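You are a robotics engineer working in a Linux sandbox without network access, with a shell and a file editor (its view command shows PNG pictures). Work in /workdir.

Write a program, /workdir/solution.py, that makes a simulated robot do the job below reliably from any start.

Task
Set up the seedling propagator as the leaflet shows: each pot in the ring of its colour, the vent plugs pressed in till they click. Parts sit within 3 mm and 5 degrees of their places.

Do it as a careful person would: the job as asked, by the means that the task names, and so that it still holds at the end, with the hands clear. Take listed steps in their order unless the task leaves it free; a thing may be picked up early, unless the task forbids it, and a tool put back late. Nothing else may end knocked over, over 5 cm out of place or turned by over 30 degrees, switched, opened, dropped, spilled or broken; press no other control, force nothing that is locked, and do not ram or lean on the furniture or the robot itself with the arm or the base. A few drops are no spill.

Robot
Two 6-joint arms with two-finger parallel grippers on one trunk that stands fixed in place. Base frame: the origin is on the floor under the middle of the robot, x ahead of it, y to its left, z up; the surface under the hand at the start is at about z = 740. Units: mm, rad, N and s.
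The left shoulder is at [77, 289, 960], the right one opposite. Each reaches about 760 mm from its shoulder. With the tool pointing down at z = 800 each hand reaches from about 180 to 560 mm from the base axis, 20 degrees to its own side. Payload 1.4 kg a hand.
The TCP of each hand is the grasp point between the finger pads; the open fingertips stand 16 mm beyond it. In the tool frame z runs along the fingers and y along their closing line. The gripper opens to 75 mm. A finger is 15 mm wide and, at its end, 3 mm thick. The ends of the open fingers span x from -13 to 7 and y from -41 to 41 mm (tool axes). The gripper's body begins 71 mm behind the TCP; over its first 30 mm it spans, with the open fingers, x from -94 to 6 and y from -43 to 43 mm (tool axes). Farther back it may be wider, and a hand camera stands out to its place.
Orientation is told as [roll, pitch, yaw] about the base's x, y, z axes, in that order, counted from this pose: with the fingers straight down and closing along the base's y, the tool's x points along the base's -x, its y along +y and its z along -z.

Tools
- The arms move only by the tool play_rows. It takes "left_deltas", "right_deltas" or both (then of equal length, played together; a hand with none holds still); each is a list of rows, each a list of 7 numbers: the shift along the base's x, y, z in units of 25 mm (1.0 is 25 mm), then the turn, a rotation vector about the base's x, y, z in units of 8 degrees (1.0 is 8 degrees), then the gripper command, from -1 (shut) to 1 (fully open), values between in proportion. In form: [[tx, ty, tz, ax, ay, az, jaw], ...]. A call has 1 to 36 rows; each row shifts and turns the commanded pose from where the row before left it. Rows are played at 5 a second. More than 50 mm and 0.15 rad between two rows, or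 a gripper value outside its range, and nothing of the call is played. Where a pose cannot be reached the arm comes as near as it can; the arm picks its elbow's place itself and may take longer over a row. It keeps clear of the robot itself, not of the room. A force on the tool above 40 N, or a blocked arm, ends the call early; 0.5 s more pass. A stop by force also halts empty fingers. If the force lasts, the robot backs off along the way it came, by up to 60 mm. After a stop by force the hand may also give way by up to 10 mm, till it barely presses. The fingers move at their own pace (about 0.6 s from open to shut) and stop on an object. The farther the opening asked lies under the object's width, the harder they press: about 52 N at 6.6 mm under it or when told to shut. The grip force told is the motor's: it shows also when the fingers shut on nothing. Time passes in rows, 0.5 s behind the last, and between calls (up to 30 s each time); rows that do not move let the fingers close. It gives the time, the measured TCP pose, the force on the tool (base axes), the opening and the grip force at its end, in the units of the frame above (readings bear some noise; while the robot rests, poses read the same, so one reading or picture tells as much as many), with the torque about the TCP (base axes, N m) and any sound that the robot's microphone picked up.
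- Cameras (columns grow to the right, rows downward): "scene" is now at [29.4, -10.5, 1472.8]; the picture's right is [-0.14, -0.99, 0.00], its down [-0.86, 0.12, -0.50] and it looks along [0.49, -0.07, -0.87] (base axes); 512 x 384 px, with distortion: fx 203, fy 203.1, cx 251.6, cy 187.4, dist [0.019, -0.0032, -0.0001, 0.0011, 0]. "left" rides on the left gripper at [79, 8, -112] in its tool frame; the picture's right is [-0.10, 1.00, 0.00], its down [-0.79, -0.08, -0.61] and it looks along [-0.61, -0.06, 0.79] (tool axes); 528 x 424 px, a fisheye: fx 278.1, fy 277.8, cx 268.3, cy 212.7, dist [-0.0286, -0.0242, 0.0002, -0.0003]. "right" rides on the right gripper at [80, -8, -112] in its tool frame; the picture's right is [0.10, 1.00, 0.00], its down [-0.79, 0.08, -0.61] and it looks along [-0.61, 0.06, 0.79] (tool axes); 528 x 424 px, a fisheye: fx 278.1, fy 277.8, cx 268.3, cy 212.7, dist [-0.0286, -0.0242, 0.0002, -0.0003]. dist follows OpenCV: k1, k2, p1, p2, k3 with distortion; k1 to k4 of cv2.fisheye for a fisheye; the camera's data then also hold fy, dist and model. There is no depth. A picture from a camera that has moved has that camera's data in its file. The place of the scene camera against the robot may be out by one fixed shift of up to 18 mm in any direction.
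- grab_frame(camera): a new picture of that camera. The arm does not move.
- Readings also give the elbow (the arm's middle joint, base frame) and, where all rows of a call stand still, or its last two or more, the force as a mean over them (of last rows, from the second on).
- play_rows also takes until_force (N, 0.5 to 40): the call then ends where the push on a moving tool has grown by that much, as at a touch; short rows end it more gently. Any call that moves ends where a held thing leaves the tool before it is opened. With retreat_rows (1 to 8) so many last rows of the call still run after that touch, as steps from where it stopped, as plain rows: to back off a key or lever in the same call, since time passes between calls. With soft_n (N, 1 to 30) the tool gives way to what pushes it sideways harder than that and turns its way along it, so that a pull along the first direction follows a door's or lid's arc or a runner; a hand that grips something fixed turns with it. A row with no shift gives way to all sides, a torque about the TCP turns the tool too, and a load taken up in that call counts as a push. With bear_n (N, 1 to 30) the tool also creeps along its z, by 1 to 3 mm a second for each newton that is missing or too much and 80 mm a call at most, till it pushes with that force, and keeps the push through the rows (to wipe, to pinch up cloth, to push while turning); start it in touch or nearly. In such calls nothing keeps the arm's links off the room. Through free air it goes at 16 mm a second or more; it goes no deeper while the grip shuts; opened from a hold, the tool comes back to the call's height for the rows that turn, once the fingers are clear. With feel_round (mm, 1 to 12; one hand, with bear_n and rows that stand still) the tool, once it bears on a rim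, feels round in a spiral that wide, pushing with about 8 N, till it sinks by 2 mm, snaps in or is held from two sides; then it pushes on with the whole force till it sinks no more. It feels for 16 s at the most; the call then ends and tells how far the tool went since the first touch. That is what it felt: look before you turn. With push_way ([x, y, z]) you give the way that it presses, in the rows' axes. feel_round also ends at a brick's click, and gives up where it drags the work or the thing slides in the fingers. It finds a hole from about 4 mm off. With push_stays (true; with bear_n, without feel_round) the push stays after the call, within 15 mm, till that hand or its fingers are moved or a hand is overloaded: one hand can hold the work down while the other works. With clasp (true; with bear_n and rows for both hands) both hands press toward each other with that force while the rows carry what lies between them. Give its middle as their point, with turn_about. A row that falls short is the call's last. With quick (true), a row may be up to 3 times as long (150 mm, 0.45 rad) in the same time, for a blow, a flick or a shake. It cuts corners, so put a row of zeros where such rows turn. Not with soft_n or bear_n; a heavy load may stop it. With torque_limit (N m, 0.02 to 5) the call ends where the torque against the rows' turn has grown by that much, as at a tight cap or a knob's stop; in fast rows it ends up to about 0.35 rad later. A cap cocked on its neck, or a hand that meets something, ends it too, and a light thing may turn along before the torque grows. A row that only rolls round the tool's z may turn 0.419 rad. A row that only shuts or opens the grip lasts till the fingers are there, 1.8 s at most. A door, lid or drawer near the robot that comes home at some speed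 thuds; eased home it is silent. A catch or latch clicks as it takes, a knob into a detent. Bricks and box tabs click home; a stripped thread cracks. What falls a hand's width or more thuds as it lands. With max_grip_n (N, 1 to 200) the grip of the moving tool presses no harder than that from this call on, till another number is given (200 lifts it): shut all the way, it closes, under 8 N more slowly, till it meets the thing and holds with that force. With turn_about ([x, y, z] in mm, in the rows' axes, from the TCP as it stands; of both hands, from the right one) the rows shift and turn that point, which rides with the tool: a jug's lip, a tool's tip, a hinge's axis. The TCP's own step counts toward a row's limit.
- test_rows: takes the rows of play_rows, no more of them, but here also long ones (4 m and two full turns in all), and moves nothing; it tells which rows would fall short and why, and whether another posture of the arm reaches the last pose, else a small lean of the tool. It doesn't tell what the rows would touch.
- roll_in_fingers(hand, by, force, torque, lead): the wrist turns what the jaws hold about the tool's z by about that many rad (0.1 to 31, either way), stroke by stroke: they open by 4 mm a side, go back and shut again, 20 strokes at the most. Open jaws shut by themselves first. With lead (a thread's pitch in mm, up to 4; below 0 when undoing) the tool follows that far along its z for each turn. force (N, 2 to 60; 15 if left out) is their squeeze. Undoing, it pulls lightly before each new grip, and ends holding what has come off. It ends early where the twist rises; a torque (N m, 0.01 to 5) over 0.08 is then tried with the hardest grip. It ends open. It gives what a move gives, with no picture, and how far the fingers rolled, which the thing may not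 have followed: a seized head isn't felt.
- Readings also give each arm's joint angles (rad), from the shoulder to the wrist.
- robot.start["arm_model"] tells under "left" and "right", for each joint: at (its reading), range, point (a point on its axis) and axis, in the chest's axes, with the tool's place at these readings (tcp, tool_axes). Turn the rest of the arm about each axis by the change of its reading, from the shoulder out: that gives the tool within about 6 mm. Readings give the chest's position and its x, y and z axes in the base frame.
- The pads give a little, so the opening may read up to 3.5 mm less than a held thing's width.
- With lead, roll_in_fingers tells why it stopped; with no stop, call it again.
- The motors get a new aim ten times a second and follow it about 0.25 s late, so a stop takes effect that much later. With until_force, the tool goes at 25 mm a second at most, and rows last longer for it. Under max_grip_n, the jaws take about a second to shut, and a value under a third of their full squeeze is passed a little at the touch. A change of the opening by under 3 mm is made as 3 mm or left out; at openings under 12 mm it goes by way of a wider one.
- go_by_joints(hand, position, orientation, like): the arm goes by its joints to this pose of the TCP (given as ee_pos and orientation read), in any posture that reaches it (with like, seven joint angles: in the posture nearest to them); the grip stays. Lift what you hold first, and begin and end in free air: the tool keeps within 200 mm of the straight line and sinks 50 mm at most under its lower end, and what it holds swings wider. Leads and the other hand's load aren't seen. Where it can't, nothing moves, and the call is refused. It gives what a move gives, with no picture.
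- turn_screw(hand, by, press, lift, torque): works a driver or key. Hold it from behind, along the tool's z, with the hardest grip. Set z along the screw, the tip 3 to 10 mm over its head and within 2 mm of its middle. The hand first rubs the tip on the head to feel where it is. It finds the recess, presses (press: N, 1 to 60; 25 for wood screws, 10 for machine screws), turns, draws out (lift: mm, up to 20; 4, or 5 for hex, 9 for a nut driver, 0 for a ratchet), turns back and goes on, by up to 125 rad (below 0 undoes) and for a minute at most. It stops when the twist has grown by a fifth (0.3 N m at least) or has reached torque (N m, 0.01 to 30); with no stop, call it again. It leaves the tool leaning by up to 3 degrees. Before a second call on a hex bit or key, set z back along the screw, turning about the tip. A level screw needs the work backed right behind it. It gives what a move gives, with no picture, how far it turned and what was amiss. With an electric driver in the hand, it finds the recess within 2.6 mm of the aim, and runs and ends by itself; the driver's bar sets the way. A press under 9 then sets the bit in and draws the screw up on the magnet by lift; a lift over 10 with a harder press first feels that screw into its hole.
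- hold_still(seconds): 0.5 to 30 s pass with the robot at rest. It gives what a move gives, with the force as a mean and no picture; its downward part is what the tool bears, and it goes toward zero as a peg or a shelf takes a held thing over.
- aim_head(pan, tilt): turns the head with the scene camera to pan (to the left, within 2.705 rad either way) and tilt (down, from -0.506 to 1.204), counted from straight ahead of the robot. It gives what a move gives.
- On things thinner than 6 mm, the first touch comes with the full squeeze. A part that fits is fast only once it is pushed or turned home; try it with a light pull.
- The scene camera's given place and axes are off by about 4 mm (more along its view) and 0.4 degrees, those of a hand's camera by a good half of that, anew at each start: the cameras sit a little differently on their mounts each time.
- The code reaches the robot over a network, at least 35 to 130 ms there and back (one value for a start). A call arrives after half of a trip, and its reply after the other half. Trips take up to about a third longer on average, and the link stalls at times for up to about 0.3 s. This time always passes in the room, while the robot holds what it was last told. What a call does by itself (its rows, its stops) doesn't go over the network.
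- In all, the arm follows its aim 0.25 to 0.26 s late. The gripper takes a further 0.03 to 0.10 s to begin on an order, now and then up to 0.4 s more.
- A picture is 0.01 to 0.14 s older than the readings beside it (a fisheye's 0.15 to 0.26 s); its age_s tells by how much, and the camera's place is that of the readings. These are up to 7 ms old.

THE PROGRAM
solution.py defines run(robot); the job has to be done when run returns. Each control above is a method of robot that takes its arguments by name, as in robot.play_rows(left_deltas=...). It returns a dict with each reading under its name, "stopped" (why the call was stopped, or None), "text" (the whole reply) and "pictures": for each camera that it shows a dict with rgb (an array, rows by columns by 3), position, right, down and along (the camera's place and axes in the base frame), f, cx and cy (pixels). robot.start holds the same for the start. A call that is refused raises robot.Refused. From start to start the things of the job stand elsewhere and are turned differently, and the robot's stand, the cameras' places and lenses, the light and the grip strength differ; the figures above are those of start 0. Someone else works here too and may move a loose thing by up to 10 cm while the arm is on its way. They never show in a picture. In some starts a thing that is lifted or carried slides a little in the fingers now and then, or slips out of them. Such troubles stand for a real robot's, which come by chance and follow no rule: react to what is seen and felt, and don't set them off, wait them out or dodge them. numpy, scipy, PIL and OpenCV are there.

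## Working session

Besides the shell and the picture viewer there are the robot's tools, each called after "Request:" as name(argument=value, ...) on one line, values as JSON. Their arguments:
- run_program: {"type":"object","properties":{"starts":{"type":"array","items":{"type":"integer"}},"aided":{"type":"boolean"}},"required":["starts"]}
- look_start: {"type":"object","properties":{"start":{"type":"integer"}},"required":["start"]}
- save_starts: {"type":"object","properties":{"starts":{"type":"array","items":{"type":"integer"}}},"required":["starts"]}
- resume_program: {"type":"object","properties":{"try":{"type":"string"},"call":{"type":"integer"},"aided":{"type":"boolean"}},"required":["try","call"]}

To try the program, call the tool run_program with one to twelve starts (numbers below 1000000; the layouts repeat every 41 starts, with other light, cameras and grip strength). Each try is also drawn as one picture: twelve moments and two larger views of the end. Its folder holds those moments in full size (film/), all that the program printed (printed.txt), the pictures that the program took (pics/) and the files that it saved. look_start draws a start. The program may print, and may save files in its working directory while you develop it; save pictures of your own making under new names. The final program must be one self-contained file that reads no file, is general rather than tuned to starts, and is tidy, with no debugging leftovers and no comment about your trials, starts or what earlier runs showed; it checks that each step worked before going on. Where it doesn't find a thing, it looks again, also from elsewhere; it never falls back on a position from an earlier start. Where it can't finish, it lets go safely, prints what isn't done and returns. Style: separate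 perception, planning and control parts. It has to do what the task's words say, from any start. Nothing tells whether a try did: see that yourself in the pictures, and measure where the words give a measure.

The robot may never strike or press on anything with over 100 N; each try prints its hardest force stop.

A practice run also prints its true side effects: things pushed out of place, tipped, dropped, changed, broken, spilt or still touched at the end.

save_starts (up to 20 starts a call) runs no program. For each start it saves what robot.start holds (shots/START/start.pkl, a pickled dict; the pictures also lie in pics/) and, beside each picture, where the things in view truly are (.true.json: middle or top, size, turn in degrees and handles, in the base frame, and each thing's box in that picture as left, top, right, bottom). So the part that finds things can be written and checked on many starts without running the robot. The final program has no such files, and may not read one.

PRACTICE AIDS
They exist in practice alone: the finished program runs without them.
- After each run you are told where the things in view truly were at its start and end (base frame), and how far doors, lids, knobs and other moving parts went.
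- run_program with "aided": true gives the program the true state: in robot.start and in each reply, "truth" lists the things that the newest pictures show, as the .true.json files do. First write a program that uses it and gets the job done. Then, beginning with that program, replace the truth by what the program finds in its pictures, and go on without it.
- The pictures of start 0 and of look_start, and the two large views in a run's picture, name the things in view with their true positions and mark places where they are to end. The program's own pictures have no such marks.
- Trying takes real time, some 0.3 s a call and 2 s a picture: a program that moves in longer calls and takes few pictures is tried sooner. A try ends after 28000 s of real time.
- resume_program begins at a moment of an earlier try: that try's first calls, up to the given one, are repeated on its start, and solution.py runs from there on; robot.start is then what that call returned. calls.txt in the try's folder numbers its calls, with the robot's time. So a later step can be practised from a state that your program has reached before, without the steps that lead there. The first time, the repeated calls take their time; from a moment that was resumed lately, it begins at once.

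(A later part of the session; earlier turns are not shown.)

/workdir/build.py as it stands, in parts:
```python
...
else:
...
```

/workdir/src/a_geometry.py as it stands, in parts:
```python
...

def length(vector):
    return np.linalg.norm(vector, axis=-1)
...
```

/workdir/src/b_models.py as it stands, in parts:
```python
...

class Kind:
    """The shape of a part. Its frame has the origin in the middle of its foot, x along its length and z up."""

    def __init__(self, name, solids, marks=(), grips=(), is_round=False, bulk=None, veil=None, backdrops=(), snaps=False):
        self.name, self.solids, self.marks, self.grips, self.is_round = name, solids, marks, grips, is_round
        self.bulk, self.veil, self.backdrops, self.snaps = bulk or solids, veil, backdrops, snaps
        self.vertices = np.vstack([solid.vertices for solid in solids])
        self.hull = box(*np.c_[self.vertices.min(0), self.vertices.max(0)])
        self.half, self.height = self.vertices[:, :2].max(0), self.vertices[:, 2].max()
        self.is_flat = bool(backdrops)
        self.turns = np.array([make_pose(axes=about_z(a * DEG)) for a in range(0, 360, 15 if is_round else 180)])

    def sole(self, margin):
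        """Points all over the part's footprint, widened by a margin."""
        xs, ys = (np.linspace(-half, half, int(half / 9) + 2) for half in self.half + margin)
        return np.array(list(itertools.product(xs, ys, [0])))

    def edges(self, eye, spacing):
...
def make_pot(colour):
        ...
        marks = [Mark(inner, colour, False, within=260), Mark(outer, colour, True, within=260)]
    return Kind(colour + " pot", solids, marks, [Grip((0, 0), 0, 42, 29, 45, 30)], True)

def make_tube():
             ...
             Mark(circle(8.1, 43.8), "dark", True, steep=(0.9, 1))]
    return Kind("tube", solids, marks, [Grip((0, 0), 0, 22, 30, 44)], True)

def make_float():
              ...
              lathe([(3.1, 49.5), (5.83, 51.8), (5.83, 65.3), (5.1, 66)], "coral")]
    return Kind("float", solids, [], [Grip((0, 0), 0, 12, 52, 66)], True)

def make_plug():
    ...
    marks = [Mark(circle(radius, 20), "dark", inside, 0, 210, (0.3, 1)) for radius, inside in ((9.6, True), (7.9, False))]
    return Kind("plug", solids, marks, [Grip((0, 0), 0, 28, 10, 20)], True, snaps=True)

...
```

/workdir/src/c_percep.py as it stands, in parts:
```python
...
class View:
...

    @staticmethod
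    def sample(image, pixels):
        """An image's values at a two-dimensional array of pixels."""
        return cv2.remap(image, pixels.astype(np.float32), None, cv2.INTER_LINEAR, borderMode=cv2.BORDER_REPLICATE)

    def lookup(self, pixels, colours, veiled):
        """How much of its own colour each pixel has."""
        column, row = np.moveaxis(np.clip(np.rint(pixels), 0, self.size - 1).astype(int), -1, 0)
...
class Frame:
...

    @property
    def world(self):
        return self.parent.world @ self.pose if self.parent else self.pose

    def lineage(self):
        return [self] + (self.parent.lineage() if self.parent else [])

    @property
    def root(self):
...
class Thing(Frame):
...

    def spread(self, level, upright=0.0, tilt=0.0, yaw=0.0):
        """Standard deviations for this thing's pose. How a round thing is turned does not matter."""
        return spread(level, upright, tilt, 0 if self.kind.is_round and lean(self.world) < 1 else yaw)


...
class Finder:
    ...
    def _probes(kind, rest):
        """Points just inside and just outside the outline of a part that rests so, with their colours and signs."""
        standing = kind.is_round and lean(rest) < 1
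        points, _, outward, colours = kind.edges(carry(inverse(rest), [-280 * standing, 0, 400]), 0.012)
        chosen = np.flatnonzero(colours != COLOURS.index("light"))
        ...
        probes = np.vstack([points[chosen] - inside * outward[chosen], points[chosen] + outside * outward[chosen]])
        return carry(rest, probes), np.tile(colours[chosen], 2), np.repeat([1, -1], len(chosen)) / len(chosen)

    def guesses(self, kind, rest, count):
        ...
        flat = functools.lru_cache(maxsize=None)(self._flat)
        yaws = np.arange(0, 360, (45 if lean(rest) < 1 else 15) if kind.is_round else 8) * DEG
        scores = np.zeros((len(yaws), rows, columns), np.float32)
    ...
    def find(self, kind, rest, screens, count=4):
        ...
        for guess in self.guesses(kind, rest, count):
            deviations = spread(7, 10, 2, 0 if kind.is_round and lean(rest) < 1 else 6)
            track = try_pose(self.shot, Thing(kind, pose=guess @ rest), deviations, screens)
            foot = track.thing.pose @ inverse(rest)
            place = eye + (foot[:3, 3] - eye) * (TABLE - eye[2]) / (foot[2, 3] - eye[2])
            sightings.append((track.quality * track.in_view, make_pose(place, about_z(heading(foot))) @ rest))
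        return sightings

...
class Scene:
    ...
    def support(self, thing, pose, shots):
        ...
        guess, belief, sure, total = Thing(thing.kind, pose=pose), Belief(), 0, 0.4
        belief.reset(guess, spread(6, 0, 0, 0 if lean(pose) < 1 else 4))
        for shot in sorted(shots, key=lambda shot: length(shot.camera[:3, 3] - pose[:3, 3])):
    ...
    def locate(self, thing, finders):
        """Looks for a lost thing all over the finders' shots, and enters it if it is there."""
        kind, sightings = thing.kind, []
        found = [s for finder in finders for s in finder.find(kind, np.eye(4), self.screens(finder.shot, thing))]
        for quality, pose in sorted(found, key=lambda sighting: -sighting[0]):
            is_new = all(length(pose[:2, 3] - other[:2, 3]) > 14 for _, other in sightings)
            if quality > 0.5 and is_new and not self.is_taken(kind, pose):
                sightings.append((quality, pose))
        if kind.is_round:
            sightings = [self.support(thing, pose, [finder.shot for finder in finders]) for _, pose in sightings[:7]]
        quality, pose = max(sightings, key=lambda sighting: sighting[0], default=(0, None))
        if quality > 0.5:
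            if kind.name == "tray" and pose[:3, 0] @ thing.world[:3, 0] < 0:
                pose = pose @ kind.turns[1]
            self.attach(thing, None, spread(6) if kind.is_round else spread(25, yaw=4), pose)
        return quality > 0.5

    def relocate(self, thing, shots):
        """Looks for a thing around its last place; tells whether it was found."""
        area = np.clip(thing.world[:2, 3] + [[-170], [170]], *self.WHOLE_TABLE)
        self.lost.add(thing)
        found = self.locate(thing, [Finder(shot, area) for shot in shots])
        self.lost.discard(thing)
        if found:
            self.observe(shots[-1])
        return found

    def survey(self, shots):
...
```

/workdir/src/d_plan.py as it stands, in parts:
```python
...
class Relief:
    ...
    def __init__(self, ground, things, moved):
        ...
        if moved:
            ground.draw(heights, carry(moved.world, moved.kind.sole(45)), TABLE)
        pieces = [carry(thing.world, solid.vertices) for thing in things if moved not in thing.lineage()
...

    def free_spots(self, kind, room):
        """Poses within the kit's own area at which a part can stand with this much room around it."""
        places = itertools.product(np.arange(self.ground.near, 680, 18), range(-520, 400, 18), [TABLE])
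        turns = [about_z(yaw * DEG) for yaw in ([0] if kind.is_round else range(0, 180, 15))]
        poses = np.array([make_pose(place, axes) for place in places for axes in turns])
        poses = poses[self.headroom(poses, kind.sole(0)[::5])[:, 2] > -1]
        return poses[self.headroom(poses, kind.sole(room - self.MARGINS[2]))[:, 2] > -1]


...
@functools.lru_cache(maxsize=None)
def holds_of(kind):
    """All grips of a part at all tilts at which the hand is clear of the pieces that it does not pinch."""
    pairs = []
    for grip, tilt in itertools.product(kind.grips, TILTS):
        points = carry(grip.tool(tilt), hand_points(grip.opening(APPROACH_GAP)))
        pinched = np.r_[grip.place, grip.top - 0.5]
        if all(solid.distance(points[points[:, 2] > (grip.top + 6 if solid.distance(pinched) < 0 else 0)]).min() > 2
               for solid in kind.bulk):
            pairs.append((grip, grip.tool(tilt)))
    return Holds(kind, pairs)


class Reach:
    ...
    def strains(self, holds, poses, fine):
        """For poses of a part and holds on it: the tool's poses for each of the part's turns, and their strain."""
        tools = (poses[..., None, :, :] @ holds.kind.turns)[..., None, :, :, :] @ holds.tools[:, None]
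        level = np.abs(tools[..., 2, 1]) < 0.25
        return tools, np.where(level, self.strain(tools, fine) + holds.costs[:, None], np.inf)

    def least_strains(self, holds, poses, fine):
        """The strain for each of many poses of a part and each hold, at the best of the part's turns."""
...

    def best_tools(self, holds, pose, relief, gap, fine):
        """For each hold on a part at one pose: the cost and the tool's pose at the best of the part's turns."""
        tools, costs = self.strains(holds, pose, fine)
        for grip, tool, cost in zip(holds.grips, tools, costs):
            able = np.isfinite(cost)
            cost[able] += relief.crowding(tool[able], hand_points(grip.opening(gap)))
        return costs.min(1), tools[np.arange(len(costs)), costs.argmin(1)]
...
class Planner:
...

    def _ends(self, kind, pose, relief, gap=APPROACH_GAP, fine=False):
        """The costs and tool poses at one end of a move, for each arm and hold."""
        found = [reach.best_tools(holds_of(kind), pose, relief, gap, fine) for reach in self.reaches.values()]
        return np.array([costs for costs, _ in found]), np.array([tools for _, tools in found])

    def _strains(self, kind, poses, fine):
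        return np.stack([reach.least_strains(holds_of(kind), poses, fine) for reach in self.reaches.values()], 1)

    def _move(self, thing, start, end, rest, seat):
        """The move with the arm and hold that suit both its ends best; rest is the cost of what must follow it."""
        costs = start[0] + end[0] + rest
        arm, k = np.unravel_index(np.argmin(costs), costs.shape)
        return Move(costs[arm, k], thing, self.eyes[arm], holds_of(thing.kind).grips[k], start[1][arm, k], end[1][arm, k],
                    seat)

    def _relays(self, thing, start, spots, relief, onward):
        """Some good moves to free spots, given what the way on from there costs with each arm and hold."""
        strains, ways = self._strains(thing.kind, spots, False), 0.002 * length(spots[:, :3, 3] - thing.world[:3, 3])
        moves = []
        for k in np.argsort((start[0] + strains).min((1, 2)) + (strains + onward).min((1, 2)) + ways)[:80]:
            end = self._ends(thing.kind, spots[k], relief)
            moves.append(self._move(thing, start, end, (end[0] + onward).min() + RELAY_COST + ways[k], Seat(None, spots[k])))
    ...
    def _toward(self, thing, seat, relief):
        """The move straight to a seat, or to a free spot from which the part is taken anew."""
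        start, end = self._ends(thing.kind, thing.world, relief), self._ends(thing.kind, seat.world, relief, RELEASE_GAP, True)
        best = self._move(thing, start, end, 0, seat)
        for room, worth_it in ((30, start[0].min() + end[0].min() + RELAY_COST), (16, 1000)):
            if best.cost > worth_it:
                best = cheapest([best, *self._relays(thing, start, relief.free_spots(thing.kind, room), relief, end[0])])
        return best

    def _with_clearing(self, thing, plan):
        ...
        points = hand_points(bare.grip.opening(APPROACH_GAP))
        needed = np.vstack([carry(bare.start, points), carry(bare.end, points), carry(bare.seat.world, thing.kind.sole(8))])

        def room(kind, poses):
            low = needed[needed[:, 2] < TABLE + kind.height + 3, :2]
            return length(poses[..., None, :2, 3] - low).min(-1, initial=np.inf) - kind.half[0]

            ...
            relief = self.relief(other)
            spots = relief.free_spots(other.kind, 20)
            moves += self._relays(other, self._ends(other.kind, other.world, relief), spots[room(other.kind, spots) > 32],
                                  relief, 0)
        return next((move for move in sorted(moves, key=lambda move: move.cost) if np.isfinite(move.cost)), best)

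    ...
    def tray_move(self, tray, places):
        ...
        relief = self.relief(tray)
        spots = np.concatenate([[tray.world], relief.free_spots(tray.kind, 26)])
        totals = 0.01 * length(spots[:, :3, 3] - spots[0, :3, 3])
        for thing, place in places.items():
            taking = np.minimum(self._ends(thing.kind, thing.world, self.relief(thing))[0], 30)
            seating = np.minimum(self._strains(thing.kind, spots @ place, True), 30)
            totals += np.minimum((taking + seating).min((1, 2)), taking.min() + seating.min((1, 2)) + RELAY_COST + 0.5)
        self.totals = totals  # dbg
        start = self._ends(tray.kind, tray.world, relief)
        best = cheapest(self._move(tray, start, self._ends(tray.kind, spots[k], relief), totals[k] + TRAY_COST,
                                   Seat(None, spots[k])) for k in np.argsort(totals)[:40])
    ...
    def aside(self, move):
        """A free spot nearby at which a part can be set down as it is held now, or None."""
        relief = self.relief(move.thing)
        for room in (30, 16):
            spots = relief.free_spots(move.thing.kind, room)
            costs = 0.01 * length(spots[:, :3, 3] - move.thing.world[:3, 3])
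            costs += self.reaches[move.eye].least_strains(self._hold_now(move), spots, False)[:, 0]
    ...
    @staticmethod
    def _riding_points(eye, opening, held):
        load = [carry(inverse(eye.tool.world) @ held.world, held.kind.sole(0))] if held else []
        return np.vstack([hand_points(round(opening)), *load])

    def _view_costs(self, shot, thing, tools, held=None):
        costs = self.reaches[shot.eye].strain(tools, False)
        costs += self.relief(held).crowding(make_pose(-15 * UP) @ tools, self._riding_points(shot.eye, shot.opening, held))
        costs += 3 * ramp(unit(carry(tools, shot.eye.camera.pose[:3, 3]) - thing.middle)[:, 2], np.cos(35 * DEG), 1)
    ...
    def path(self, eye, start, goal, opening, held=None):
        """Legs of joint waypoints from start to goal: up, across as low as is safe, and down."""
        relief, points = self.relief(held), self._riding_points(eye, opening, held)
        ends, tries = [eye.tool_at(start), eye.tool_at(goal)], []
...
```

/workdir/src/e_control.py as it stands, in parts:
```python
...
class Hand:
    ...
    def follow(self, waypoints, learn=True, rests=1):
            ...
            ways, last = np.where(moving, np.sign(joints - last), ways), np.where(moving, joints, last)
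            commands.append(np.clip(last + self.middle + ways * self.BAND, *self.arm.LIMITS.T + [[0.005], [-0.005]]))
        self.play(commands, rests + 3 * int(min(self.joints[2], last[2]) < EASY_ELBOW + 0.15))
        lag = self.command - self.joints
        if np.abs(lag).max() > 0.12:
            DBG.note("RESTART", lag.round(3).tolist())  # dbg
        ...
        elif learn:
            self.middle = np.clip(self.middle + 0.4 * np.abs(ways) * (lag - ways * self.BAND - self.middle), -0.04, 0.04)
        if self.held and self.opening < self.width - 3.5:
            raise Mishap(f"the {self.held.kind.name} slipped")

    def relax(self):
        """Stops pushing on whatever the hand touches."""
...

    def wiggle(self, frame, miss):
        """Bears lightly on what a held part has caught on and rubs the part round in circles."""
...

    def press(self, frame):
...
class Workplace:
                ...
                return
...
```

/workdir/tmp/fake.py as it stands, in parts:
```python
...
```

```bash
cd /workdir && export OMP_NUM_THREADS=1 OPENBLAS_NUM_THREADS=1 && cp -r src tmp/src_023 && cat tmp/ed.py && python - <<'E'
exec(open('tmp/ed.py').read())
edit(
# ---- geometry / models
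('''def length(vector):''','''def is_lying(pose):
    return abs(pose[2, 2]) < 0.5


def length(vector):'''),
('''class Kind:
    """The shape of a part. Its frame has the origin in the middle of its foot, x along its length and z up."""

    def __init__(self, name, solids, marks=(), grips=(), is_round=False, bulk=None, veil=None, backdrops=(), snaps=False):
        self.name, self.solids, self.marks, self.grips, self.is_round = name, solids, marks, grips, is_round
''','''class Rest:
    """A way in which a part rests on the table: its pose in a level frame below its origin, and grips in that frame."""

    def __init__(self, vertices, leaning, grips):
        vertices = vertices @ about_y(leaning).T
        self.pose, self.grips = make_pose(-vertices[:, 2].min() * UP, about_y(leaning)), grips
        self.bounds, self.lies = np.c_[vertices.min(0), vertices.max(0)][:2], is_lying(self.pose)

    def sole(self, margin):
        """Points all over the part's footprint, widened by a margin, in the part's frame."""
        xs, ys = (np.linspace(low, high, int((high - low) / 18) + 2) for low, high in self.bounds + [-margin, margin])
        return carry(inverse(self.pose), list(itertools.product(xs, ys, [0])))

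    def below(self, pose):
        """The pose in which a part that is about in this attitude comes to rest."""
        way = pose[:2, 2] if self.lies else (pose @ inverse(self.pose))[:2, 0]
        return make_pose([*pose[:2, 3], TABLE], about_z(np.arctan2(way[1], way[0]))) @ self.pose


class Kind:
    """The shape of a part. Its frame has the origin in the middle of its foot, x along its length and z up."""

    def __init__(self, name, solids, marks=(), grips=(), is_round=False, bulk=None, veil=None, backdrops=(), snaps=False):
        self.name, self.solids, self.marks, self.is_round = name, solids, marks, is_round
'''),
('''        self.half, self.height = self.vertices[:, :2].max(0), self.vertices[:, 2].max()
        self.is_flat = bool(backdrops)
''','''        self.height, self.is_flat = self.vertices[:, 2].max(), bool(backdrops)
        self.rests = [Rest(self.vertices, 0, grips)]
'''),
('''    def sole(self, margin):
        """Points all over the part's footprint, widened by a margin."""
        xs, ys = (np.linspace(-half, half, int(half / 9) + 2) for half in self.half + margin)
        return np.array(list(itertools.product(xs, ys, [0])))
''','''    def may_lie(self, leaning, waist):
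        """Adds that the part may lie on its side, where it is gripped across at some height of its own."""
        rest, upright = Rest(self.vertices, leaning * DEG, []), self.rests[0].grips[0]
        x, y, z = carry(rest.pose, waist * UP)
        rest.grips = [Grip((x, y), side * np.pi / 2, upright.width, max(z - 10, 1.8), 2 * z, upright.squeeze)
                      for side in (1, -1)]
        self.rests.append(rest)
        return self

    def may_stand_on_head(self, low, top):
        self.rests.append(Rest(self.vertices, np.pi, [Grip((0, 0), 0, self.rests[0].grips[0].width, low, top)]))
        return self

    def rest_at(self, pose):
        return min(self.rests, key=lambda rest: abs(lean(rest.pose) - lean(pose)))
'''),
("[Grip((0, 0), 0, 42, 29, 45, 30)], True)","[Grip((0, 0), 0, 42, 29, 45, 30)], True).may_lie(80.5, 38.5)"),
("[Grip((0, 0), 0, 22, 30, 44)], True)","[Grip((0, 0), 0, 22, 30, 44)], True).may_lie(90, 34).may_stand_on_head(24, 44)"),
("[Grip((0, 0), 0, 12, 52, 66)], True)","[Grip((0, 0), 0, 12, 52, 66)], True).may_lie(90, 58)"),
('''    return Kind("plug", solids, marks, [Grip((0, 0), 0, 28, 10, 20)], True, snaps=True)''',
'''    plug = Kind("plug", solids, marks, [Grip((0, 0), 0, 28, 10, 20)], True, snaps=True)
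    return plug.may_lie(90, 14).may_stand_on_head(3, 20)'''),
# ---- perception
('''    def spread(self, level, upright=0.0, tilt=0.0, yaw=0.0):
        """Standard deviations for this thing's pose. How a round thing is turned does not matter."""
        return spread(level, upright, tilt, 0 if self.kind.is_round and lean(self.world) < 1 else yaw)
''','''    @property
    def rest(self):
        return self.kind.rest_at(self.world)

    def spread(self, level, upright=0.0, tilt=0.0, yaw=0.0):
        """Standard deviations for this thing's pose. How a round thing is turned does not matter while it stands."""
        return spread(level, upright, tilt, 0 if self.kind.is_round and not is_lying(self.world) else yaw)
'''),
('''        standing = kind.is_round and lean(rest) < 1
        points, _, outward, colours = kind.edges(carry(inverse(rest), [-280 * standing, 0, 400]), 0.012)''',
'''        standing = kind.is_round and not rest.lies
        points, _, outward, colours = kind.edges(carry(inverse(rest.pose), [-280 * standing, 0, 400]), 0.012)'''),
("        return carry(rest, probes), np.tile","        return carry(rest.pose, probes), np.tile"),
("(45 if lean(rest) < 1 else 15) if kind.is_round else 8)","(15 if rest.lies else 45) if kind.is_round else 8)"),
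('''            deviations = spread(7, 10, 2, 0 if kind.is_round and lean(rest) < 1 else 6)
            track = try_pose(self.shot, Thing(kind, pose=guess @ rest), deviations, screens)
            foot = track.thing.pose @ inverse(rest)
            place = eye + (foot[:3, 3] - eye) * (TABLE - eye[2]) / (foot[2, 3] - eye[2])
            sightings.append((track.quality * track.in_view, make_pose(place, about_z(heading(foot))) @ rest))
''','''            thing = Thing(kind, pose=guess @ rest.pose)
            track = try_pose(self.shot, thing, thing.spread(7, 10, 2, 6), screens)
            sight = thing.pose[:3, 3] - eye
            place = eye + sight * (TABLE + rest.pose[2, 3] - eye[2]) / sight[2]
            sightings.append((track.quality * track.in_view, rest.below(make_pose(place, thing.pose[:3, :3]))))
'''),
("        belief.reset(guess, spread(6, 0, 0, 0 if lean(pose) < 1 else 4))","        belief.reset(guess, guess.spread(6, yaw=4))"),
('''        """Looks for a lost thing all over the finders' shots, and enters it if it is there."""
        kind, sightings = thing.kind, []
        found = [s for finder in finders for s in finder.find(kind, np.eye(4), self.screens(finder.shot, thing))]
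        for quality, pose in sorted(found, key=lambda sighting: -sighting[0]):
            is_new = all(length(pose[:2, 3] - other[:2, 3]) > 14 for _, other in sightings)
            if quality > 0.5 and is_new and not self.is_taken(kind, pose):
                sightings.append((quality, pose))
        if kind.is_round:
            sightings = [self.support(thing, pose, [finder.shot for finder in finders]) for _, pose in sightings[:7]]
        quality, pose = max(sightings, key=lambda sighting: sighting[0], default=(0, None))
        if quality > 0.5:
            if kind.name == "tray" and pose[:3, 0] @ thing.world[:3, 0] < 0:
                pose = pose @ kind.turns[1]
            self.attach(thing, None, spread(6) if kind.is_round else spread(25, yaw=4), pose)
        return quality > 0.5
''','''        """Looks for a lost thing all over the finders' shots, and enters it if it is there.

        A thing that was seen before may have fallen over since.
        """
        kind = thing.kind
        rests = kind.rests if thing in self.belief.frames else kind.rests[:1]
        sightings = [sighting for rest in rests for sighting in self._sightings(thing, rest, finders)]
        DBG.note("   sightings", *[f"{q:.2f}/{p[:2, 3].round()}t{lean(p) / DEG:.0f}" for q, p in sightings])  # dbg
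        quality, pose = max(sightings, key=lambda sighting: sighting[0], default=(0, None))
        if quality > 0.5:
            if kind.name == "tray" and pose[:3, 0] @ thing.world[:3, 0] < 0:
                pose = pose @ kind.turns[1]
            self.attach(thing, None, Thing(kind, pose=pose).spread(6 if kind.is_round else 25, yaw=4), pose)
        return quality > 0.5

    def _sightings(self, thing, rest, finders):
        kind, sightings = thing.kind, []
        found = [s for finder in finders for s in finder.find(kind, rest, self.screens(finder.shot, thing))]
        for quality, pose in sorted(found, key=lambda sighting: -sighting[0]):
            is_new = all(length(pose[:2, 3] - other[:2, 3]) > 14 for _, other in sightings)
            if quality > 0.5 and is_new and not self.is_taken(kind, pose):
                sightings.append((quality, pose))
        if kind.is_round:
            return [self.support(thing, pose, [finder.shot for finder in finders]) for _, pose in sightings[:7]]
        return sightings
'''),
# ---- planning
("moved.kind.sole(45)","moved.rest.sole(45)"),
('''    def free_spots(self, kind, room):
        """Poses within the kit's own area at which a part can stand with this much room around it."""
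        places = itertools.product(np.arange(self.ground.near, 680, 18), range(-520, 400, 18), [TABLE])
        turns = [about_z(yaw * DEG) for yaw in ([0] if kind.is_round else range(0, 180, 15))]
        poses = np.array([make_pose(place, axes) for place in places for axes in turns])
        poses = poses[self.headroom(poses, kind.sole(0)[::5])[:, 2] > -1]
        return poses[self.headroom(poses, kind.sole(room - self.MARGINS[2]))[:, 2] > -1]
''','''    def free_spots(self, kind, rest, room):
        """Poses within the kit's own area at which a part can rest with this much room around it."""
        places = itertools.product(np.arange(self.ground.near + 60 * rest.lies, 680, 18), range(-520, 400, 18), [TABLE])
        yaws = range(0, 360, 30) if rest.lies else [0] if kind.is_round else range(0, 180, 15)
        turns = [about_z(yaw * DEG) for yaw in yaws]
        poses = np.array([make_pose(place, axes) for place in places for axes in turns]) @ rest.pose
        poses = poses[self.headroom(poses, rest.sole(0)[::5])[:, 2] > -1]
        return poses[self.headroom(poses, rest.sole(room - self.MARGINS[2]))[:, 2] > -1]
'''),
('''def holds_of(kind):
    """All grips of a part at all tilts at which the hand is clear of the pieces that it does not pinch."""
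    pairs = []
    for grip, tilt in itertools.product(kind.grips, TILTS):
        points = carry(grip.tool(tilt), hand_points(grip.opening(APPROACH_GAP)))
        pinched = np.r_[grip.place, grip.top - 0.5]
        if all(solid.distance(points[points[:, 2] > (grip.top + 6 if solid.distance(pinched) < 0 else 0)]).min() > 2
               for solid in kind.bulk):
            pairs.append((grip, grip.tool(tilt)))
    return Holds(kind, pairs)
''','''def holds_of(kind, rest):
    """All grips of a resting part at all tilts at which the hand is clear of the pieces that it does not pinch."""
    pairs = []
    for grip, tilt in itertools.product(rest.grips, TILTS):
        points = carry(grip.tool(tilt), hand_points(grip.opening(APPROACH_GAP)))
        pinched = np.r_[grip.place, grip.top - 0.5]
        if kind.is_round or all(solid.distance(points[points[:, 2] > (grip.top + 6) * (solid.distance(pinched) < 0)]).min() > 2
                                for solid in kind.bulk):
            pairs.append((grip, inverse(rest.pose) @ grip.tool(tilt)))
    return Holds(kind, pairs)
'''),
('''        tools = (poses[..., None, :, :] @ holds.kind.turns)[..., None, :, :, :] @ holds.tools[:, None]
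        level = np.abs(tools[..., 2, 1]) < 0.25
        return tools, np.where(level, self.strain(tools, fine) + holds.costs[:, None], np.inf)
''','''        tools = (poses[..., None, :, :] @ holds.kind.turns)[..., None, :, :, :] @ holds.tools[:, None]
        able, costs = (np.abs(tools[..., 2, 1]) < 0.25) & (tools[..., 2, 2] < -0.42), np.full(tools.shape[:-2], np.inf)
        costs[able] = self.strain(tools[able], fine)
        return tools, costs + holds.costs[:, None]
'''),
('''    def best_tools(self, holds, pose, relief, gap, fine):
        """For each hold on a part at one pose: the cost and the tool's pose at the best of the part's turns."""
''','''    def best_tools(self, holds, pose, relief, gap, fine, leeway=0.0):
        """For each hold on a part at one pose: the cost and the tool's pose at the best of the part's turns."""
'''),
("relief.crowding(tool[able], hand_points(grip.opening(gap)))","relief.crowding(make_pose(leeway * UP) @ tool[able], hand_points(grip.opening(gap)))"),
('''    def _ends(self, kind, pose, relief, gap=APPROACH_GAP, fine=False):
        """The costs and tool poses at one end of a move, for each arm and hold."""
        found = [reach.best_tools(holds_of(kind), pose, relief, gap, fine) for reach in self.reaches.values()]
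''','''    def _ends(self, thing, pose, relief, gap=APPROACH_GAP, fine=False):
        """The costs and tool poses at one end of a part's move, for each arm and hold."""
        holds = holds_of(thing.kind, thing.rest)
        found = [reach.best_tools(holds, pose, relief, gap, fine) for reach in self.reaches.values()]
'''),
('''    def _strains(self, kind, poses, fine):
        return np.stack([reach.least_strains(holds_of(kind), poses, fine) for reach in self.reaches.values()], 1)
''','''    def _strains(self, thing, poses, fine):
        holds = holds_of(thing.kind, thing.rest)
        return np.stack([reach.least_strains(holds, poses, fine) for reach in self.reaches.values()], 1)
'''),
('''        return Move(costs[arm, k], thing, self.eyes[arm], holds_of(thing.kind).grips[k], start[1][arm, k], end[1][arm, k],
                    seat)
''','''        grip = holds_of(thing.kind, thing.rest).grips[k]
        return Move(costs[arm, k], thing, self.eyes[arm], grip, start[1][arm, k], end[1][arm, k], seat)
'''),
("strains, ways = self._strains(thing.kind, spots, False)","strains, ways = self._strains(thing, spots, False)"),
("end = self._ends(thing.kind, spots[k], relief)","end = self._ends(thing, spots[k], relief)"),
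('''        start, end = self._ends(thing.kind, thing.world, relief), self._ends(thing.kind, seat.world, relief, RELEASE_GAP, True)
        best = self._move(thing, start, end, 0, seat)
        for room, worth_it in ((30, start[0].min() + end[0].min() + RELAY_COST), (16, 1000)):
            if best.cost > worth_it:
                best = cheapest([best, *self._relays(thing, start, relief.free_spots(thing.kind, room), relief, end[0])])
        return best
''','''        if thing.rest is not thing.kind.rests[0]:
            return self._righting(thing, seat, relief)
        start, end = self._ends(thing, thing.world, relief), self._ends(thing, seat.world, relief, RELEASE_GAP, True)
        best = self._move(thing, start, end, 0, seat)
        for room, worth_it in ((30, start[0].min() + end[0].min() + RELAY_COST), (16, 1000)):
            if best.cost > worth_it:
                spots = relief.free_spots(thing.kind, thing.rest, room)
                best = cheapest([best, *self._relays(thing, start, spots, relief, end[0])])
        return best

    def _righting(self, thing, seat, relief):
        """The move that turns a fallen part a quarter turn toward upright, or first lays it where that is easier."""
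        kind, rest, start = thing.kind, thing.rest, self._ends(thing, thing.world, relief)
        spots = relief.free_spots(kind, kind.rests[kind.rests.index(rest) - 1], 30)
        moves = [self._move(thing, start, start, np.inf, seat), *self._relays(thing, start, spots, relief, 0)]
        if cheapest(moves).cost > start[0].min() + 2 * RELAY_COST:
            easiest = spots[np.unique(self._strains(thing, spots, False).argmin(0))]
            onward = np.min([self._ends(thing, spot, relief)[0] for spot in easiest], 0) + RELAY_COST
            moves += self._relays(thing, start, relief.free_spots(kind, rest, 30)[::5], relief, onward)
        return cheapest(moves)
'''),
("carry(bare.seat.world, thing.kind.sole(8))])","carry(bare.seat.world, thing.rest.sole(8))])"),
(".min(-1, initial=np.inf) - kind.half[0]",".min(-1, initial=np.inf) - kind.vertices[:, 0].max()"),
('''            spots = relief.free_spots(other.kind, 20)
            moves += self._relays(other, self._ends(other.kind, other.world, relief), spots[room(other.kind, spots) > 32],
                                  relief, 0)
''','''            spots = relief.free_spots(other.kind, other.rest, 20)
            spots = spots[room(other.kind, spots) > 32]
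            moves += self._relays(other, self._ends(other, other.world, relief), spots, relief, 0)
'''),
("relief.free_spots(tray.kind, 26)","relief.free_spots(tray.kind, tray.rest, 26)"),
("self._ends(thing.kind, thing.world, self.relief(thing))[0], 30)","self._ends(thing, thing.world, self.relief(thing))[0], 30)"),
("self._strains(thing.kind, spots @ place, True)","self._strains(thing, spots @ place, True)"),
("start = self._ends(tray.kind, tray.world, relief)","start = self._ends(tray, tray.world, relief)"),
("self._ends(tray.kind, spots[k], relief)","self._ends(tray, spots[k], relief)"),
("RELEASE_GAP, True)\n        return costs[0], tools[0]","RELEASE_GAP, True, leeway=3.0)\n        return costs[0], tools[0]"),
('''        relief = self.relief(move.thing)
        for room in (30, 16):
            spots = relief.free_spots(move.thing.kind, room)
''','''        kind, relief = move.thing.kind, self.relief(move.thing)
        for rest, room in itertools.product(kind.rests, (30, 16)):
            spots = relief.free_spots(kind, rest, room)
'''),
('''        load = [carry(inverse(eye.tool.world) @ held.world, held.kind.sole(0))] if held else []
        return np.vstack([hand_points(round(opening)), *load])
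''','''        load = [held.kind.rests[0].sole(0), held.kind.hull.vertices] if held else []
        return np.vstack([hand_points(round(opening)), *(carry(held.pose, points) for points in load)])
'''),
("    def _riding_points(eye, opening, held):","    def _riding_points(opening, held):"),
("self._riding_points(shot.eye, shot.opening, held)","self._riding_points(shot.opening, held)"),
("self._riding_points(eye, opening, held)","self._riding_points(opening, held)"),
# ---- control
('''            commands.append(np.clip(last + self.middle + ways * self.BAND, *self.arm.LIMITS.T + [[0.005], [-0.005]]))
''','''            command = last + self._bounded(self.middle, last) + ways * self.BAND
            commands.append(np.clip(command, *self.arm.LIMITS.T + [[0.005], [-0.005]]))
'''),
("        if np.abs(lag).max() > 0.12:","        if np.abs(lag).max() > 0.15:"),
('''            self.middle = np.clip(self.middle + 0.4 * np.abs(ways) * (lag - ways * self.BAND - self.middle), -0.04, 0.04)
''','''            friction = np.where(ways, ways * self.BAND, np.clip(lag - self.middle, -self.BAND, self.BAND))
            self.middle = self._bounded(self.middle + 0.4 * (lag - friction - self.middle), self.joints)
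'''),
('''    def relax(self):''','''    @staticmethod
    def _bounded(middle, joints):
        """A nearly stretched arm falls shorter of its command than a bent one."""
        bound = 0.04 + 0.06 * ramp(joints[2], 0.8, 0.65)
        return np.clip(middle, -bound, bound)

    def relax(self):'''),
('''    def wiggle(self, frame, miss):
        """Bears lightly on what a held part has caught on and rubs the part round in circles."""
        circles = np.vstack([circle(radius, 0, count=8) for radius in (2.5, 4, 2)] + [np.zeros(3)])
        self.follow([self.joints + self._change(frame, raised(miss, -4) + np.r_[way, 0, 0, 0], True) for way in circles], False)

''',''),
('''            if not thing.kind.is_round and not seat.has_taken(thing) and -seat.miss(thing)[2] < gates[-1][0] + 3:
                hand.wiggle(thing, seat.miss(thing))
                self.check_load(hand, seat.parent)
                DBG.note("wiggled", seat.miss(thing), "fault", seat.fault(thing), hand.force)  # dbg
''',''),
('''        self.scene.attach(thing, seat.parent, thing.spread(1, 1, 1, 1), None if seat.parent else seat.settled(thing))
''','''        pose = thing.world if seat.parent else thing.rest.below(thing.world)
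        self.scene.attach(thing, seat.parent, thing.spread(1, 1, 1, 1), pose)
'''),
('''                place = make_pose([*thing.world[:2, 3], TABLE], about_z(heading(thing.world)))
                self.scene.attach(thing, None, spread(5), place)
''','''                self.scene.attach(thing, None, thing.spread(5, yaw=3), thing.rest.below(thing.world))
'''),
("Seat(None, make_pose([*hand.held.world[:2, 3], TABLE]))","Seat(None, hand.held.rest.below(hand.held.world))"),
('''    def _move(self, thing, start, end, rest, seat):
        """The move with the arm and hold that suit both its ends best; rest is the cost of what must follow it."""
        costs = start[0] + end[0] + rest
''','''    def _move(self, thing, start, end, later, seat):
        """The move with the arm and hold that suit both its ends best; later is the cost of what must follow it."""
        costs = start[0] + end[0] + later
'''),
)
E
grep -n "\.half\|kind\.sole\|kind\.grips" src/*.py tmp/fake.py tmp/dbg.py; python build.py
```

```text
import glob as _g
def edit(*pairs):
    files=sorted(_g.glob('/workdir/src/[a-z]_*.py'))
    if isinstance(pairs[0],str):
        if '/' in pairs[0]: files=[pairs[0]]
        pairs=pairs[1:]
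    for a,b in pairs:
        hits=[(f,open(f).read().count(a)) for f in files]
        if sum(n for _,n in hits)!=1: print('EDIT FAILED',sum(n for _,n in hits),repr(a[:150])); continue
        f=next(f for f,n in hits if n); s=open(f).read(); open(f,'w').write(s.replace(a,b))
2144 lines
```

```bash
cd /workdir && export OMP_NUM_THREADS=1 OPENBLAS_NUM_THREADS=1 && cat > tmp/exp_top.py <<'E'

# practice only: lays some parts down, then makes the program forget it
_begin=Workplace.begin
def begin(self):
    _begin(self); rng=np.random.default_rng(int(abs(self.robot.start['left_ee_pos'][0])*10)); P=self.planner; S=self.scene
    by=lambda n:[t for t in S.parts if t.kind.name==n]
    laid=[]
    for thing,k in [(by('float')[0],1),(by('tube')[0],1),(by(rng.choice(['yellow','blue','orange'])+' pot')[0],1),(by('white pot')[0],1),(by('plug')[0],1),(by('plug')[0],2)]:
        if thing.rest is not thing.kind.rests[k-1] or (k==2 and rng.random()<0.5): continue
        try:
            relief=P.relief(thing); spots=relief.free_spots(thing.kind,thing.kind.rests[k],35); start=P._ends(thing,thing.world,relief)
            moves=[P._move(thing,start,P._ends(thing,s,relief),0,Seat(None,s)) for s in spots[rng.permutation(len(spots))[:60]]]
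            good=[m for m in moves if m.cost<cheapest(moves).cost+4]; m=good[0]
            if not np.isfinite(m.cost): DBG.note('cannot lay',thing.kind.name); continue
            DBG.move(thing,m); self.take(m); self.put(self.hands[m.eye],m.seat)
            if thing not in laid: laid.append(thing)
        except Mishap as e:
            DBG.note('MISHAP','laying',str(e)); self.empty_hands()
    DBG.note('LAID',*[f'{t.kind.name}{t.world[:3,3].round()}{t.world[:3,2].round(1)}' for t in laid])
    for t in laid:
        S.attach(t,None,spread(5),make_pose([*(t.world[:2,3]+rng.normal(0,20,2)),TABLE])); S.doubted.add(t)
Workplace.begin=begin
E
cat > tmp/fake_lie.py <<'E'
# planner on lying parts, perception stubbed: START seed
import sys; args=sys.argv[1:]; sys.argv=sys.argv[:1]+['lie']
src=open('/workdir/tmp/fake.py').read(); exec(src[:src.index('import io')])
import io
_sv=Scene.survey
def sv(self,shots):
    _sv(self,shots)
    for t in self.parts:
        if t.kind.name in('float','tube','plug','blue pot'):
            k=1 if t.kind.name!='plug' or rng.random()<.5 else 2
            p=make_pose(t.world[:3,3],about_z(rng.uniform(0,6.3)))@t.kind.rests[k].pose
            t.pose=shifted(p,(t.world[:3,3]-carry(p,t.kind.hull.centre))*[1,1,0])
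            OUT.append(f'[{t.kind.name[:2]}{k} {t.pose[:2,3].round()} {np.degrees(np.arctan2(*t.pose[1::-1,2])).round()}]')
Scene.survey=sv
for n in map(int,args):
    rng=np.random.default_rng(n); R=Fake(n); t0=time.time(); OUT=[]; b=io.StringIO()
    with contextlib.redirect_stdout(b): run(R)
    print(n,'cpu',round(time.time()-t0),*OUT,*[l for l in b.getvalue().splitlines() if not l.startswith(('leaflet','The prop'))],flush=True)
E
(python tmp/fake_lie.py 3 4 7 > tmp/o1.txt 2>&1 & sed 's/\[.lie.\]/["lie2"]/' tmp/fake_lie.py > tmp/fake_lie2.py; python tmp/fake_lie2.py 8 12 > tmp/o2.txt 2>&1; wait); cat tmp/o1.txt tmp/o2.txt
```

```text
3 cpu 11 [bl1 [ 320. -339.] 31.0] [fl1 [221. 110.] 85.0] [pl2 [314. 271.] -150.0] [pl1 [276. 375.] 156.0] [tu1 [325. 188.] 173.0] ra:r7/15(0.2) tu:l22/-90(8.8)> tu:l22/-50(5.7)> tu:l22/10(0.2) Stopped: there is no way to bring the float to its place. Not in place: float, yellow pot, white pot, blue pot, orange pot, dome, plug, plug.
4 cpu 6 [bl1 [ 246. -389.] -20.0] [fl1 [272.  90.] -175.0] [pl2 [423.  85.] 29.0] [pl2 [508. -66.] 136.0] [tu1 [194. -35.] -71.0] ra:r7/15(0.1) Stopped: there is no way to bring the tube to its place. Not in place: tube, float, yellow pot, white pot, blue pot, orange pot, dome, plug, plug.
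7 cpu 93 [bl1 [ 330. -376.] -134.0] [fl1 [320. 161.] -36.0] [pl2 [316. 227.] 81.0] [pl1 [274.  13.] -45.0] [tu1 [ 224. -206.] 2.0] ra:r7/10(0.3) or:r42/10(3.2)> wh:r42/10(3.3)> tu:r22/50(7.3)> tu:r22/15(0.3) fl:l12/80(7.0)> fl:r12/-60(4.7)> fl:r12/20(0.3) or:r42/25(1.2) ye:r42/10(0.2) wh:r42/10(0.2) bl:r42/-70(7.2)> bl:r42/-51(4.5)> bl:r42/25(0.9) do:l47/25(0.9) pl:l28/40(7.7)> pl:r28/-80(10.3)> pl:l28/50(7.4)> pl:r28/10(0.0) pl:l28/80(9.4)> pl:r28/-40(7.6)> pl:r28/30(1.5)
8 cpu 64 [bl1 [ 435. -183.] 118.0] [fl1 [407.   5.] -4.0] [pl1 [511.   8.] -75.0] [pl2 [448. 189.] 141.0] [tu1 [390. 116.] 158.0] tr:r10/10(50.0)> ra:r7/25(0.7) tu:l22/-50(6.4)> tu:r22/25(0.9) fl:l12/80(7.3)> fl:r12/-60(4.9)> fl:r12/20(0.4) ye:r42/15(0.2) or:r42/10(0.2) wh:r42/10(0.2) bl:r42/-51(4.8)> bl:r42/15(0.2) pl:l28/70(3.5)> do:l13/45(7.4)> do:r13/15(0.1) pl:l28/40(7.6)> pl:l28/70(9.9)> pl:r28/-40(7.6)> pl:r28/15(0.1) pl:l28/80(9.6)> pl:r28/-40(7.7)> pl:r28/20(0.3)
12 cpu 52 [bl1 [ 286. -395.] 91.0] [fl1 [316.  53.] -18.0] [pl1 [538. -87.] 65.0] [pl1 [ 267. -126.] 83.0] [tu1 [333. 181.] -118.0] ra:r7/15(0.1) tu:r22/-50(7.7)> tu:r22/10(0.2) fl:l12/70(8.1)> fl:r12/-60(4.4)> fl:r12/10(0.0) or:r42/10(0.2) wh:r42/10(0.4) ye:r42/40(4.6) bl:r42/-51(4.6)> bl:r42/10(0.2) do:r13/25(1.4) pl:l28/-40(7.6)> pl:r28/10(0.0) Stopped: there is no way to bring the plug to its place. Not in place: plug.
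```

```bash
cd /workdir && export OMP_NUM_THREADS=1 OPENBLAS_NUM_THREADS=1 && python build.py && python tmp/smoke.py 018_start29 45 6 && python build.py tmp/exp_top.py
```

```text
2144 lines
 179.8   #44 m13 float 15/0.99 e[ 0.5 -2.1 -2. ]t0.2/1 tube 20/0.92 e[ 0.9 -2.5 -0.4]t0.1/0 BAD dome:0.41
 179.8 down [ 0.4 -0.4  1.6][-0.1  0.1 -0. ] fault 1.73 [0 0 0]
 183.4   #45 m3 float 26/0.83 e[ 1.1 -1.9 -1.8]t0.0/0 tube 22/0.89 e[ 1.3 -2.4 -0.4]t0.1/0
 183.4 released [ 0.3 -0.6  1.5][-0.1 -0.1  0. ] fault 1.6
 183.4 DONE float
 183.4 MOVE orange pot right w 42 tilt -15 cost 4.96 from [ 200. -543.  740.] to [ 394. -177.  743.] cpu 46

2166 lines
```

Request:
run_program(starts=[7,3], aided=true)

```text
start 7: the program ran to its end; ended at 60 s after 24 calls; force stops 0; side effects: none; picture: runs/025_start7/film.png
truly, at the start (base frame, mm): green water tray middle [493.0, -18.0, 757.0], turned -177.0 degrees; grey pot rack middle [492.0, -309.0, 762.0], turned 72.0 degrees; clear dome middle [524.0, 206.0, 790.0], turned 26.0 degrees; orange seedling pot middle [280.0, -309.0, 774.0], turned 28.0 degrees; white seedling pot middle [317.0, -203.0, 773.0], turned -17.0 degrees; blue seedling pot middle [307.0, -400.0, 774.0], turned -63.0 degrees; yellow seedling pot middle [296.0, -64.0, 773.0], turned 37.0 degrees; black gauge tube middle [246.0, -205.0, 762.0], turned 24.0 degrees; orange float middle [347.0, 142.0, 773.0], turned 101.0 degrees; red vent plug middle [316.0, 227.0, 750.0], turned -131.0 degrees; red vent plug middle [281.0, 6.0, 750.0], turned -34.0 degrees; sealed seedling dish middle [345.0, 370.0, 748.0], turned 90.0 degrees; moss brick middle [465.0, 370.0, 748.0], turned -2.0 degrees; white seedling box right front ear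 middle [317.0, 463.0, 741.0], turned to -0.0 degrees (shut 90.0, open 0.0); white seedling box right side middle [406.0, 463.0, 741.0], turned to 0.0 degrees (shut 90.0, open 0.0); white seedling box right back ear middle [493.0, 463.0, 741.0], turned to 0.0 degrees (shut 90.0, open 0.0)
truly, at the end (base frame, mm): green water tray middle [493.0, -18.0, 757.0], turned -177.0 degrees; grey pot rack middle [492.0, -309.0, 762.0], turned 72.0 degrees; clear dome middle [524.0, 206.0, 790.0], turned 26.0 degrees; orange seedling pot middle [280.0, -309.0, 774.0], turned 28.0 degrees; white seedling pot middle [317.0, -203.0, 773.0], turned -17.0 degrees; blue seedling pot middle [307.0, -400.0, 774.0], turned -63.0 degrees; yellow seedling pot middle [296.0, -64.0, 773.0], turned 37.0 degrees; black gauge tube middle [246.0, -205.0, 762.0], turned 24.0 degrees; orange float middle [347.0, 142.0, 773.0], turned 101.0 degrees; red vent plug middle [316.0, 227.0, 750.0], turned -131.0 degrees; red vent plug middle [281.0, 6.0, 750.0], turned -34.0 degrees; white seedling box right front ear middle [317.0, 463.0, 741.0], turned to -0.0 degrees (shut 90.0, open 0.0); sealed seedling dish middle [345.0, 370.0, 748.0], turned 90.0 degrees; white seedling box inner wall middle [271.0, 570.0, 741.0], turned to 0.0 degrees (shut 90.0, open 0.0); white seedling box wall top middle [295.0, 570.0, 741.0], turned to -0.0 degrees (shut 90.0, open 0.0); white seedling box front wall middle [319.0, 570.0, 741.0], turned to -0.0 degrees (shut 90.0, open 0.0)
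truly, parts that move: white seedling box right front ear turns from 90 (shut) to 0 (open) degrees: -0 at the start, -0 to -0 on the way, -0 at the end; white seedling box right side turns from 90 (shut) to 0 (open) degrees: 0 at the start, 0 to 0 on the way, 0 at the end; white seedling box right back ear turns from 90 (shut) to 0 (open) degrees: 0 at the start, 0 to 0 on the way, 0 at the end; white seedling box inner wall turns from 90 (shut) to 0 (open) degrees: 0 at the start, 0 to 0 on the way, 0 at the end; white seedling box wall top turns from 90 (shut) to 0 (open) degrees: -0 at the start, -0 to -0 on the way, -0 at the end; white seedling box front wall turns from 90 (shut) to 0 (open) degrees: -0 at the start, -0 to -0 on the way, -0 at the end; white seedling box right lid wing turns from 90 (shut) to 0 (open) degrees: 0 at the start, 0 to 0 on the way, 0 at the end
Traceback (most recent call last):
  File "solution.py", line 2142, in run
    try: _run(robot)
         ~~~~^^^^^^^
  File "solution.py", line 2097, in run
    job.run()
    ~~~~~~~^^
  File "solution.py", line 2009, in run
    self.place.begin()
    ~~~~~~~~~~~~~~~~^^
  File "solution.py", line 2157, in begin
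    good=[m for m in moves if m.cost<cheapest(moves).cost+4]; m=good[0]
                                                                ~~~~^^^
IndexError: list index out of range

start 3: the program ran to its end; ended at 60 s after 24 calls; force stops 0; side effects: none; picture: runs/025_start3/film.png
truly, at the start (base frame, mm): green water tray middle [369.0, 18.0, 757.0], turned 99.0 degrees; grey pot rack middle [487.0, -209.0, 762.0], turned 9.0 degrees; clear dome middle [481.0, 266.0, 790.0], turned -12.0 degrees; orange seedling pot middle [218.0, -24.0, 774.0], turned -53.0 degrees; white seedling pot middle [539.0, 108.0, 773.0], turned 93.0 degrees; blue seedling pot middle [349.0, -322.0, 774.0], turned -42.0 degrees; yellow seedling pot middle [508.0, -322.0, 773.0], turned 95.0 degrees; black gauge tube middle [303.0, 191.0, 762.0], turned 166.0 degrees; orange float middle [224.0, 143.0, 773.0], turned 108.0 degrees; red vent plug middle [314.0, 271.0, 750.0], turned 133.0 degrees; red vent plug middle [267.0, 379.0, 750.0], turned -50.0 degrees; sealed seedling dish middle [295.0, 470.0, 748.0], turned 90.0 degrees; moss brick middle [415.0, 470.0, 748.0], turned -2.0 degrees
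truly, at the end (base frame, mm): green water tray middle [369.0, 18.0, 757.0], turned 99.0 degrees; grey pot rack middle [487.0, -209.0, 762.0], turned 9.0 degrees; clear dome middle [481.0, 266.0, 790.0], turned -12.0 degrees; orange seedling pot middle [218.0, -24.0, 774.0], turned -53.0 degrees; white seedling pot middle [539.0, 108.0, 773.0], turned 93.0 degrees; blue seedling pot middle [349.0, -322.0, 774.0], turned -42.0 degrees; yellow seedling pot middle [508.0, -322.0, 773.0], turned 95.0 degrees; black gauge tube middle [303.0, 191.0, 762.0], turned 166.0 degrees; orange float middle [224.0, 143.0, 773.0], turned 108.0 degrees; red vent plug middle [314.0, 271.0, 750.0], turned 133.0 degrees; red vent plug middle [267.0, 379.0, 750.0], turned -50.0 degrees; sealed seedling dish middle [295.0, 470.0, 748.0], turned 90.0 degrees; white seedling box right front ear middle [267.0, 563.0, 741.0], turned to -0.0 degrees (shut 90.0, open 0.0); moss brick middle [415.0, 470.0, 748.0], turned -2.0 degrees; white seedling box right side middle [356.0, 563.0, 741.0], turned to 0.0 degrees (shut 90.0, open 0.0); white seedling box inner wall middle [222.0, 670.0, 741.0], turned to 0.0 degrees (shut 90.0, open 0.0)
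truly, parts that move: white seedling box right front ear turns from 90 (shut) to 0 (open) degrees: -0 at the start, -0 to -0 on the way, -0 at the end; white seedling box right side turns from 90 (shut) to 0 (open) degrees: 0 at the start, 0 to 0 on the way, 0 at the end; white seedling box inner wall turns from 90 (shut) to 0 (open) degrees: 0 at the start, 0 to 0 on the way, 0 at the end; white seedling box right back ear turns from 90 (shut) to 0 (open) degrees: 0 at the start, 0 to 0 on the way, 0 at the end; white seedling box right lid wing turns from 90 (shut) to 0 (open) degrees: 0 at the start, 0 to 0 on the way, 0 at the end
Traceback (most recent call last):
  File "solution.py", line 2142, in run
    try: _run(robot)
         ~~~~^^^^^^^
  File "solution.py", line 2097, in run
    job.run()
    ~~~~~~~^^
  File "solution.py", line 2009, in run
    self.place.begin()
    ~~~~~~~~~~~~~~~~^^
  File "solution.py", line 2157, in begin
    good=[m for m in moves if m.cost<cheapest(moves).cost+4]; m=good[0]
                                                                ~~~~^^^
IndexError: list index out of range
```

```bash
cd /workdir && export OMP_NUM_THREADS=1 OPENBLAS_NUM_THREADS=1 && python - <<'E'
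s=open('tmp/exp_top.py').read()
s=s.replace("for s in spots[rng.permutation(len(spots))[:60]]]","for s in make_pose(16*UP)@spots[rng.permutation(len(spots))[:150]]]").replace("if m.cost<cheapest(moves).cost+4]","if m.cost<=cheapest(moves).cost+4]").replace("thing.kind.rests[k],35)","thing.kind.rests[k],26)")
open('tmp/exp_top.py','w').write(s)
s=open('tmp/fake.py').read()
open('tmp/fake_top.py','w').write(s.replace("import io\n","import io\nexec(open('/workdir/tmp/exp_top.py').read())\n"))
E
(python tmp/fake_top.py 7 > tmp/o1.txt 2>&1 & python tmp/fake_top.py 11 > tmp/o2.txt 2>&1; wait); cat tmp/o1.txt tmp/o2.txt; grep LAID /tmp/fk7/dbg.txt /tmp/fk11/dbg.txt;  python build.py tmp/exp_top.py
```

```text
7 sim 769 calls 316 pics 148 cpu 16 fl:r12/-50(3.0)> tu:r22/-35(7.6)> or:r42/-40(3.4)> wh:r42/40(3.4)> pl:l28/-40(6.9)> ra:r7/10(0.3) tu:r22/15(0.3) fl:r12/15(0.1) bl:r42/25(0.7) ye:r42/10(0.2) wh:r42/10(0.2) or:l42/25(1.0) do:l47/25(0.9) pl:r28/30(1.5) pl:r28/10(0.0)
11 sim 753 calls 317 pics 148 cpu 16 fl:l12/-35(5.7)> tu:l22/-50(5.0)> ye:r42/-35(3.1)> wh:r42/55(4.4)> pl:r28/50(8.3)> ra:r7/15(0.1) tu:r22/10(0.2) fl:r12/10(0.0) wh:r42/15(0.1) or:r42/15(0.3) ye:l42/20(0.5) bl:r42/-5(0.9) do:l13/10(0.1) pl:r28/10(0.0) pl:l28/-10(1.3)
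/tmp/fk7/dbg.txt: 262.0 LAID float[ 388. -304.  747.][-0.5 -0.9  0. ] tube[334.  74. 751.][-0. -1.  0.] orange pot[370. 164. 755.][ 0.5 -0.9  0.2] white pot[ 316. -160.  755.][ 0.9 -0.5  0.2] plug[ 406. -250.  754.][-0.5  0.9  0. ]
/tmp/fk11/dbg.txt: 266.6 LAID float[ 355. -250.  747.][0.5 0.9 0. ] tube[ 499. -142.  751.][-0.5  0.9  0. ] yellow pot[517. 128. 755.][-0.  -1.   0.2] white pot[ 319. -322.  755.][1.  0.  0.2] plug[ 301. -232.  754.][1. 0. 0.]
2166 lines
```

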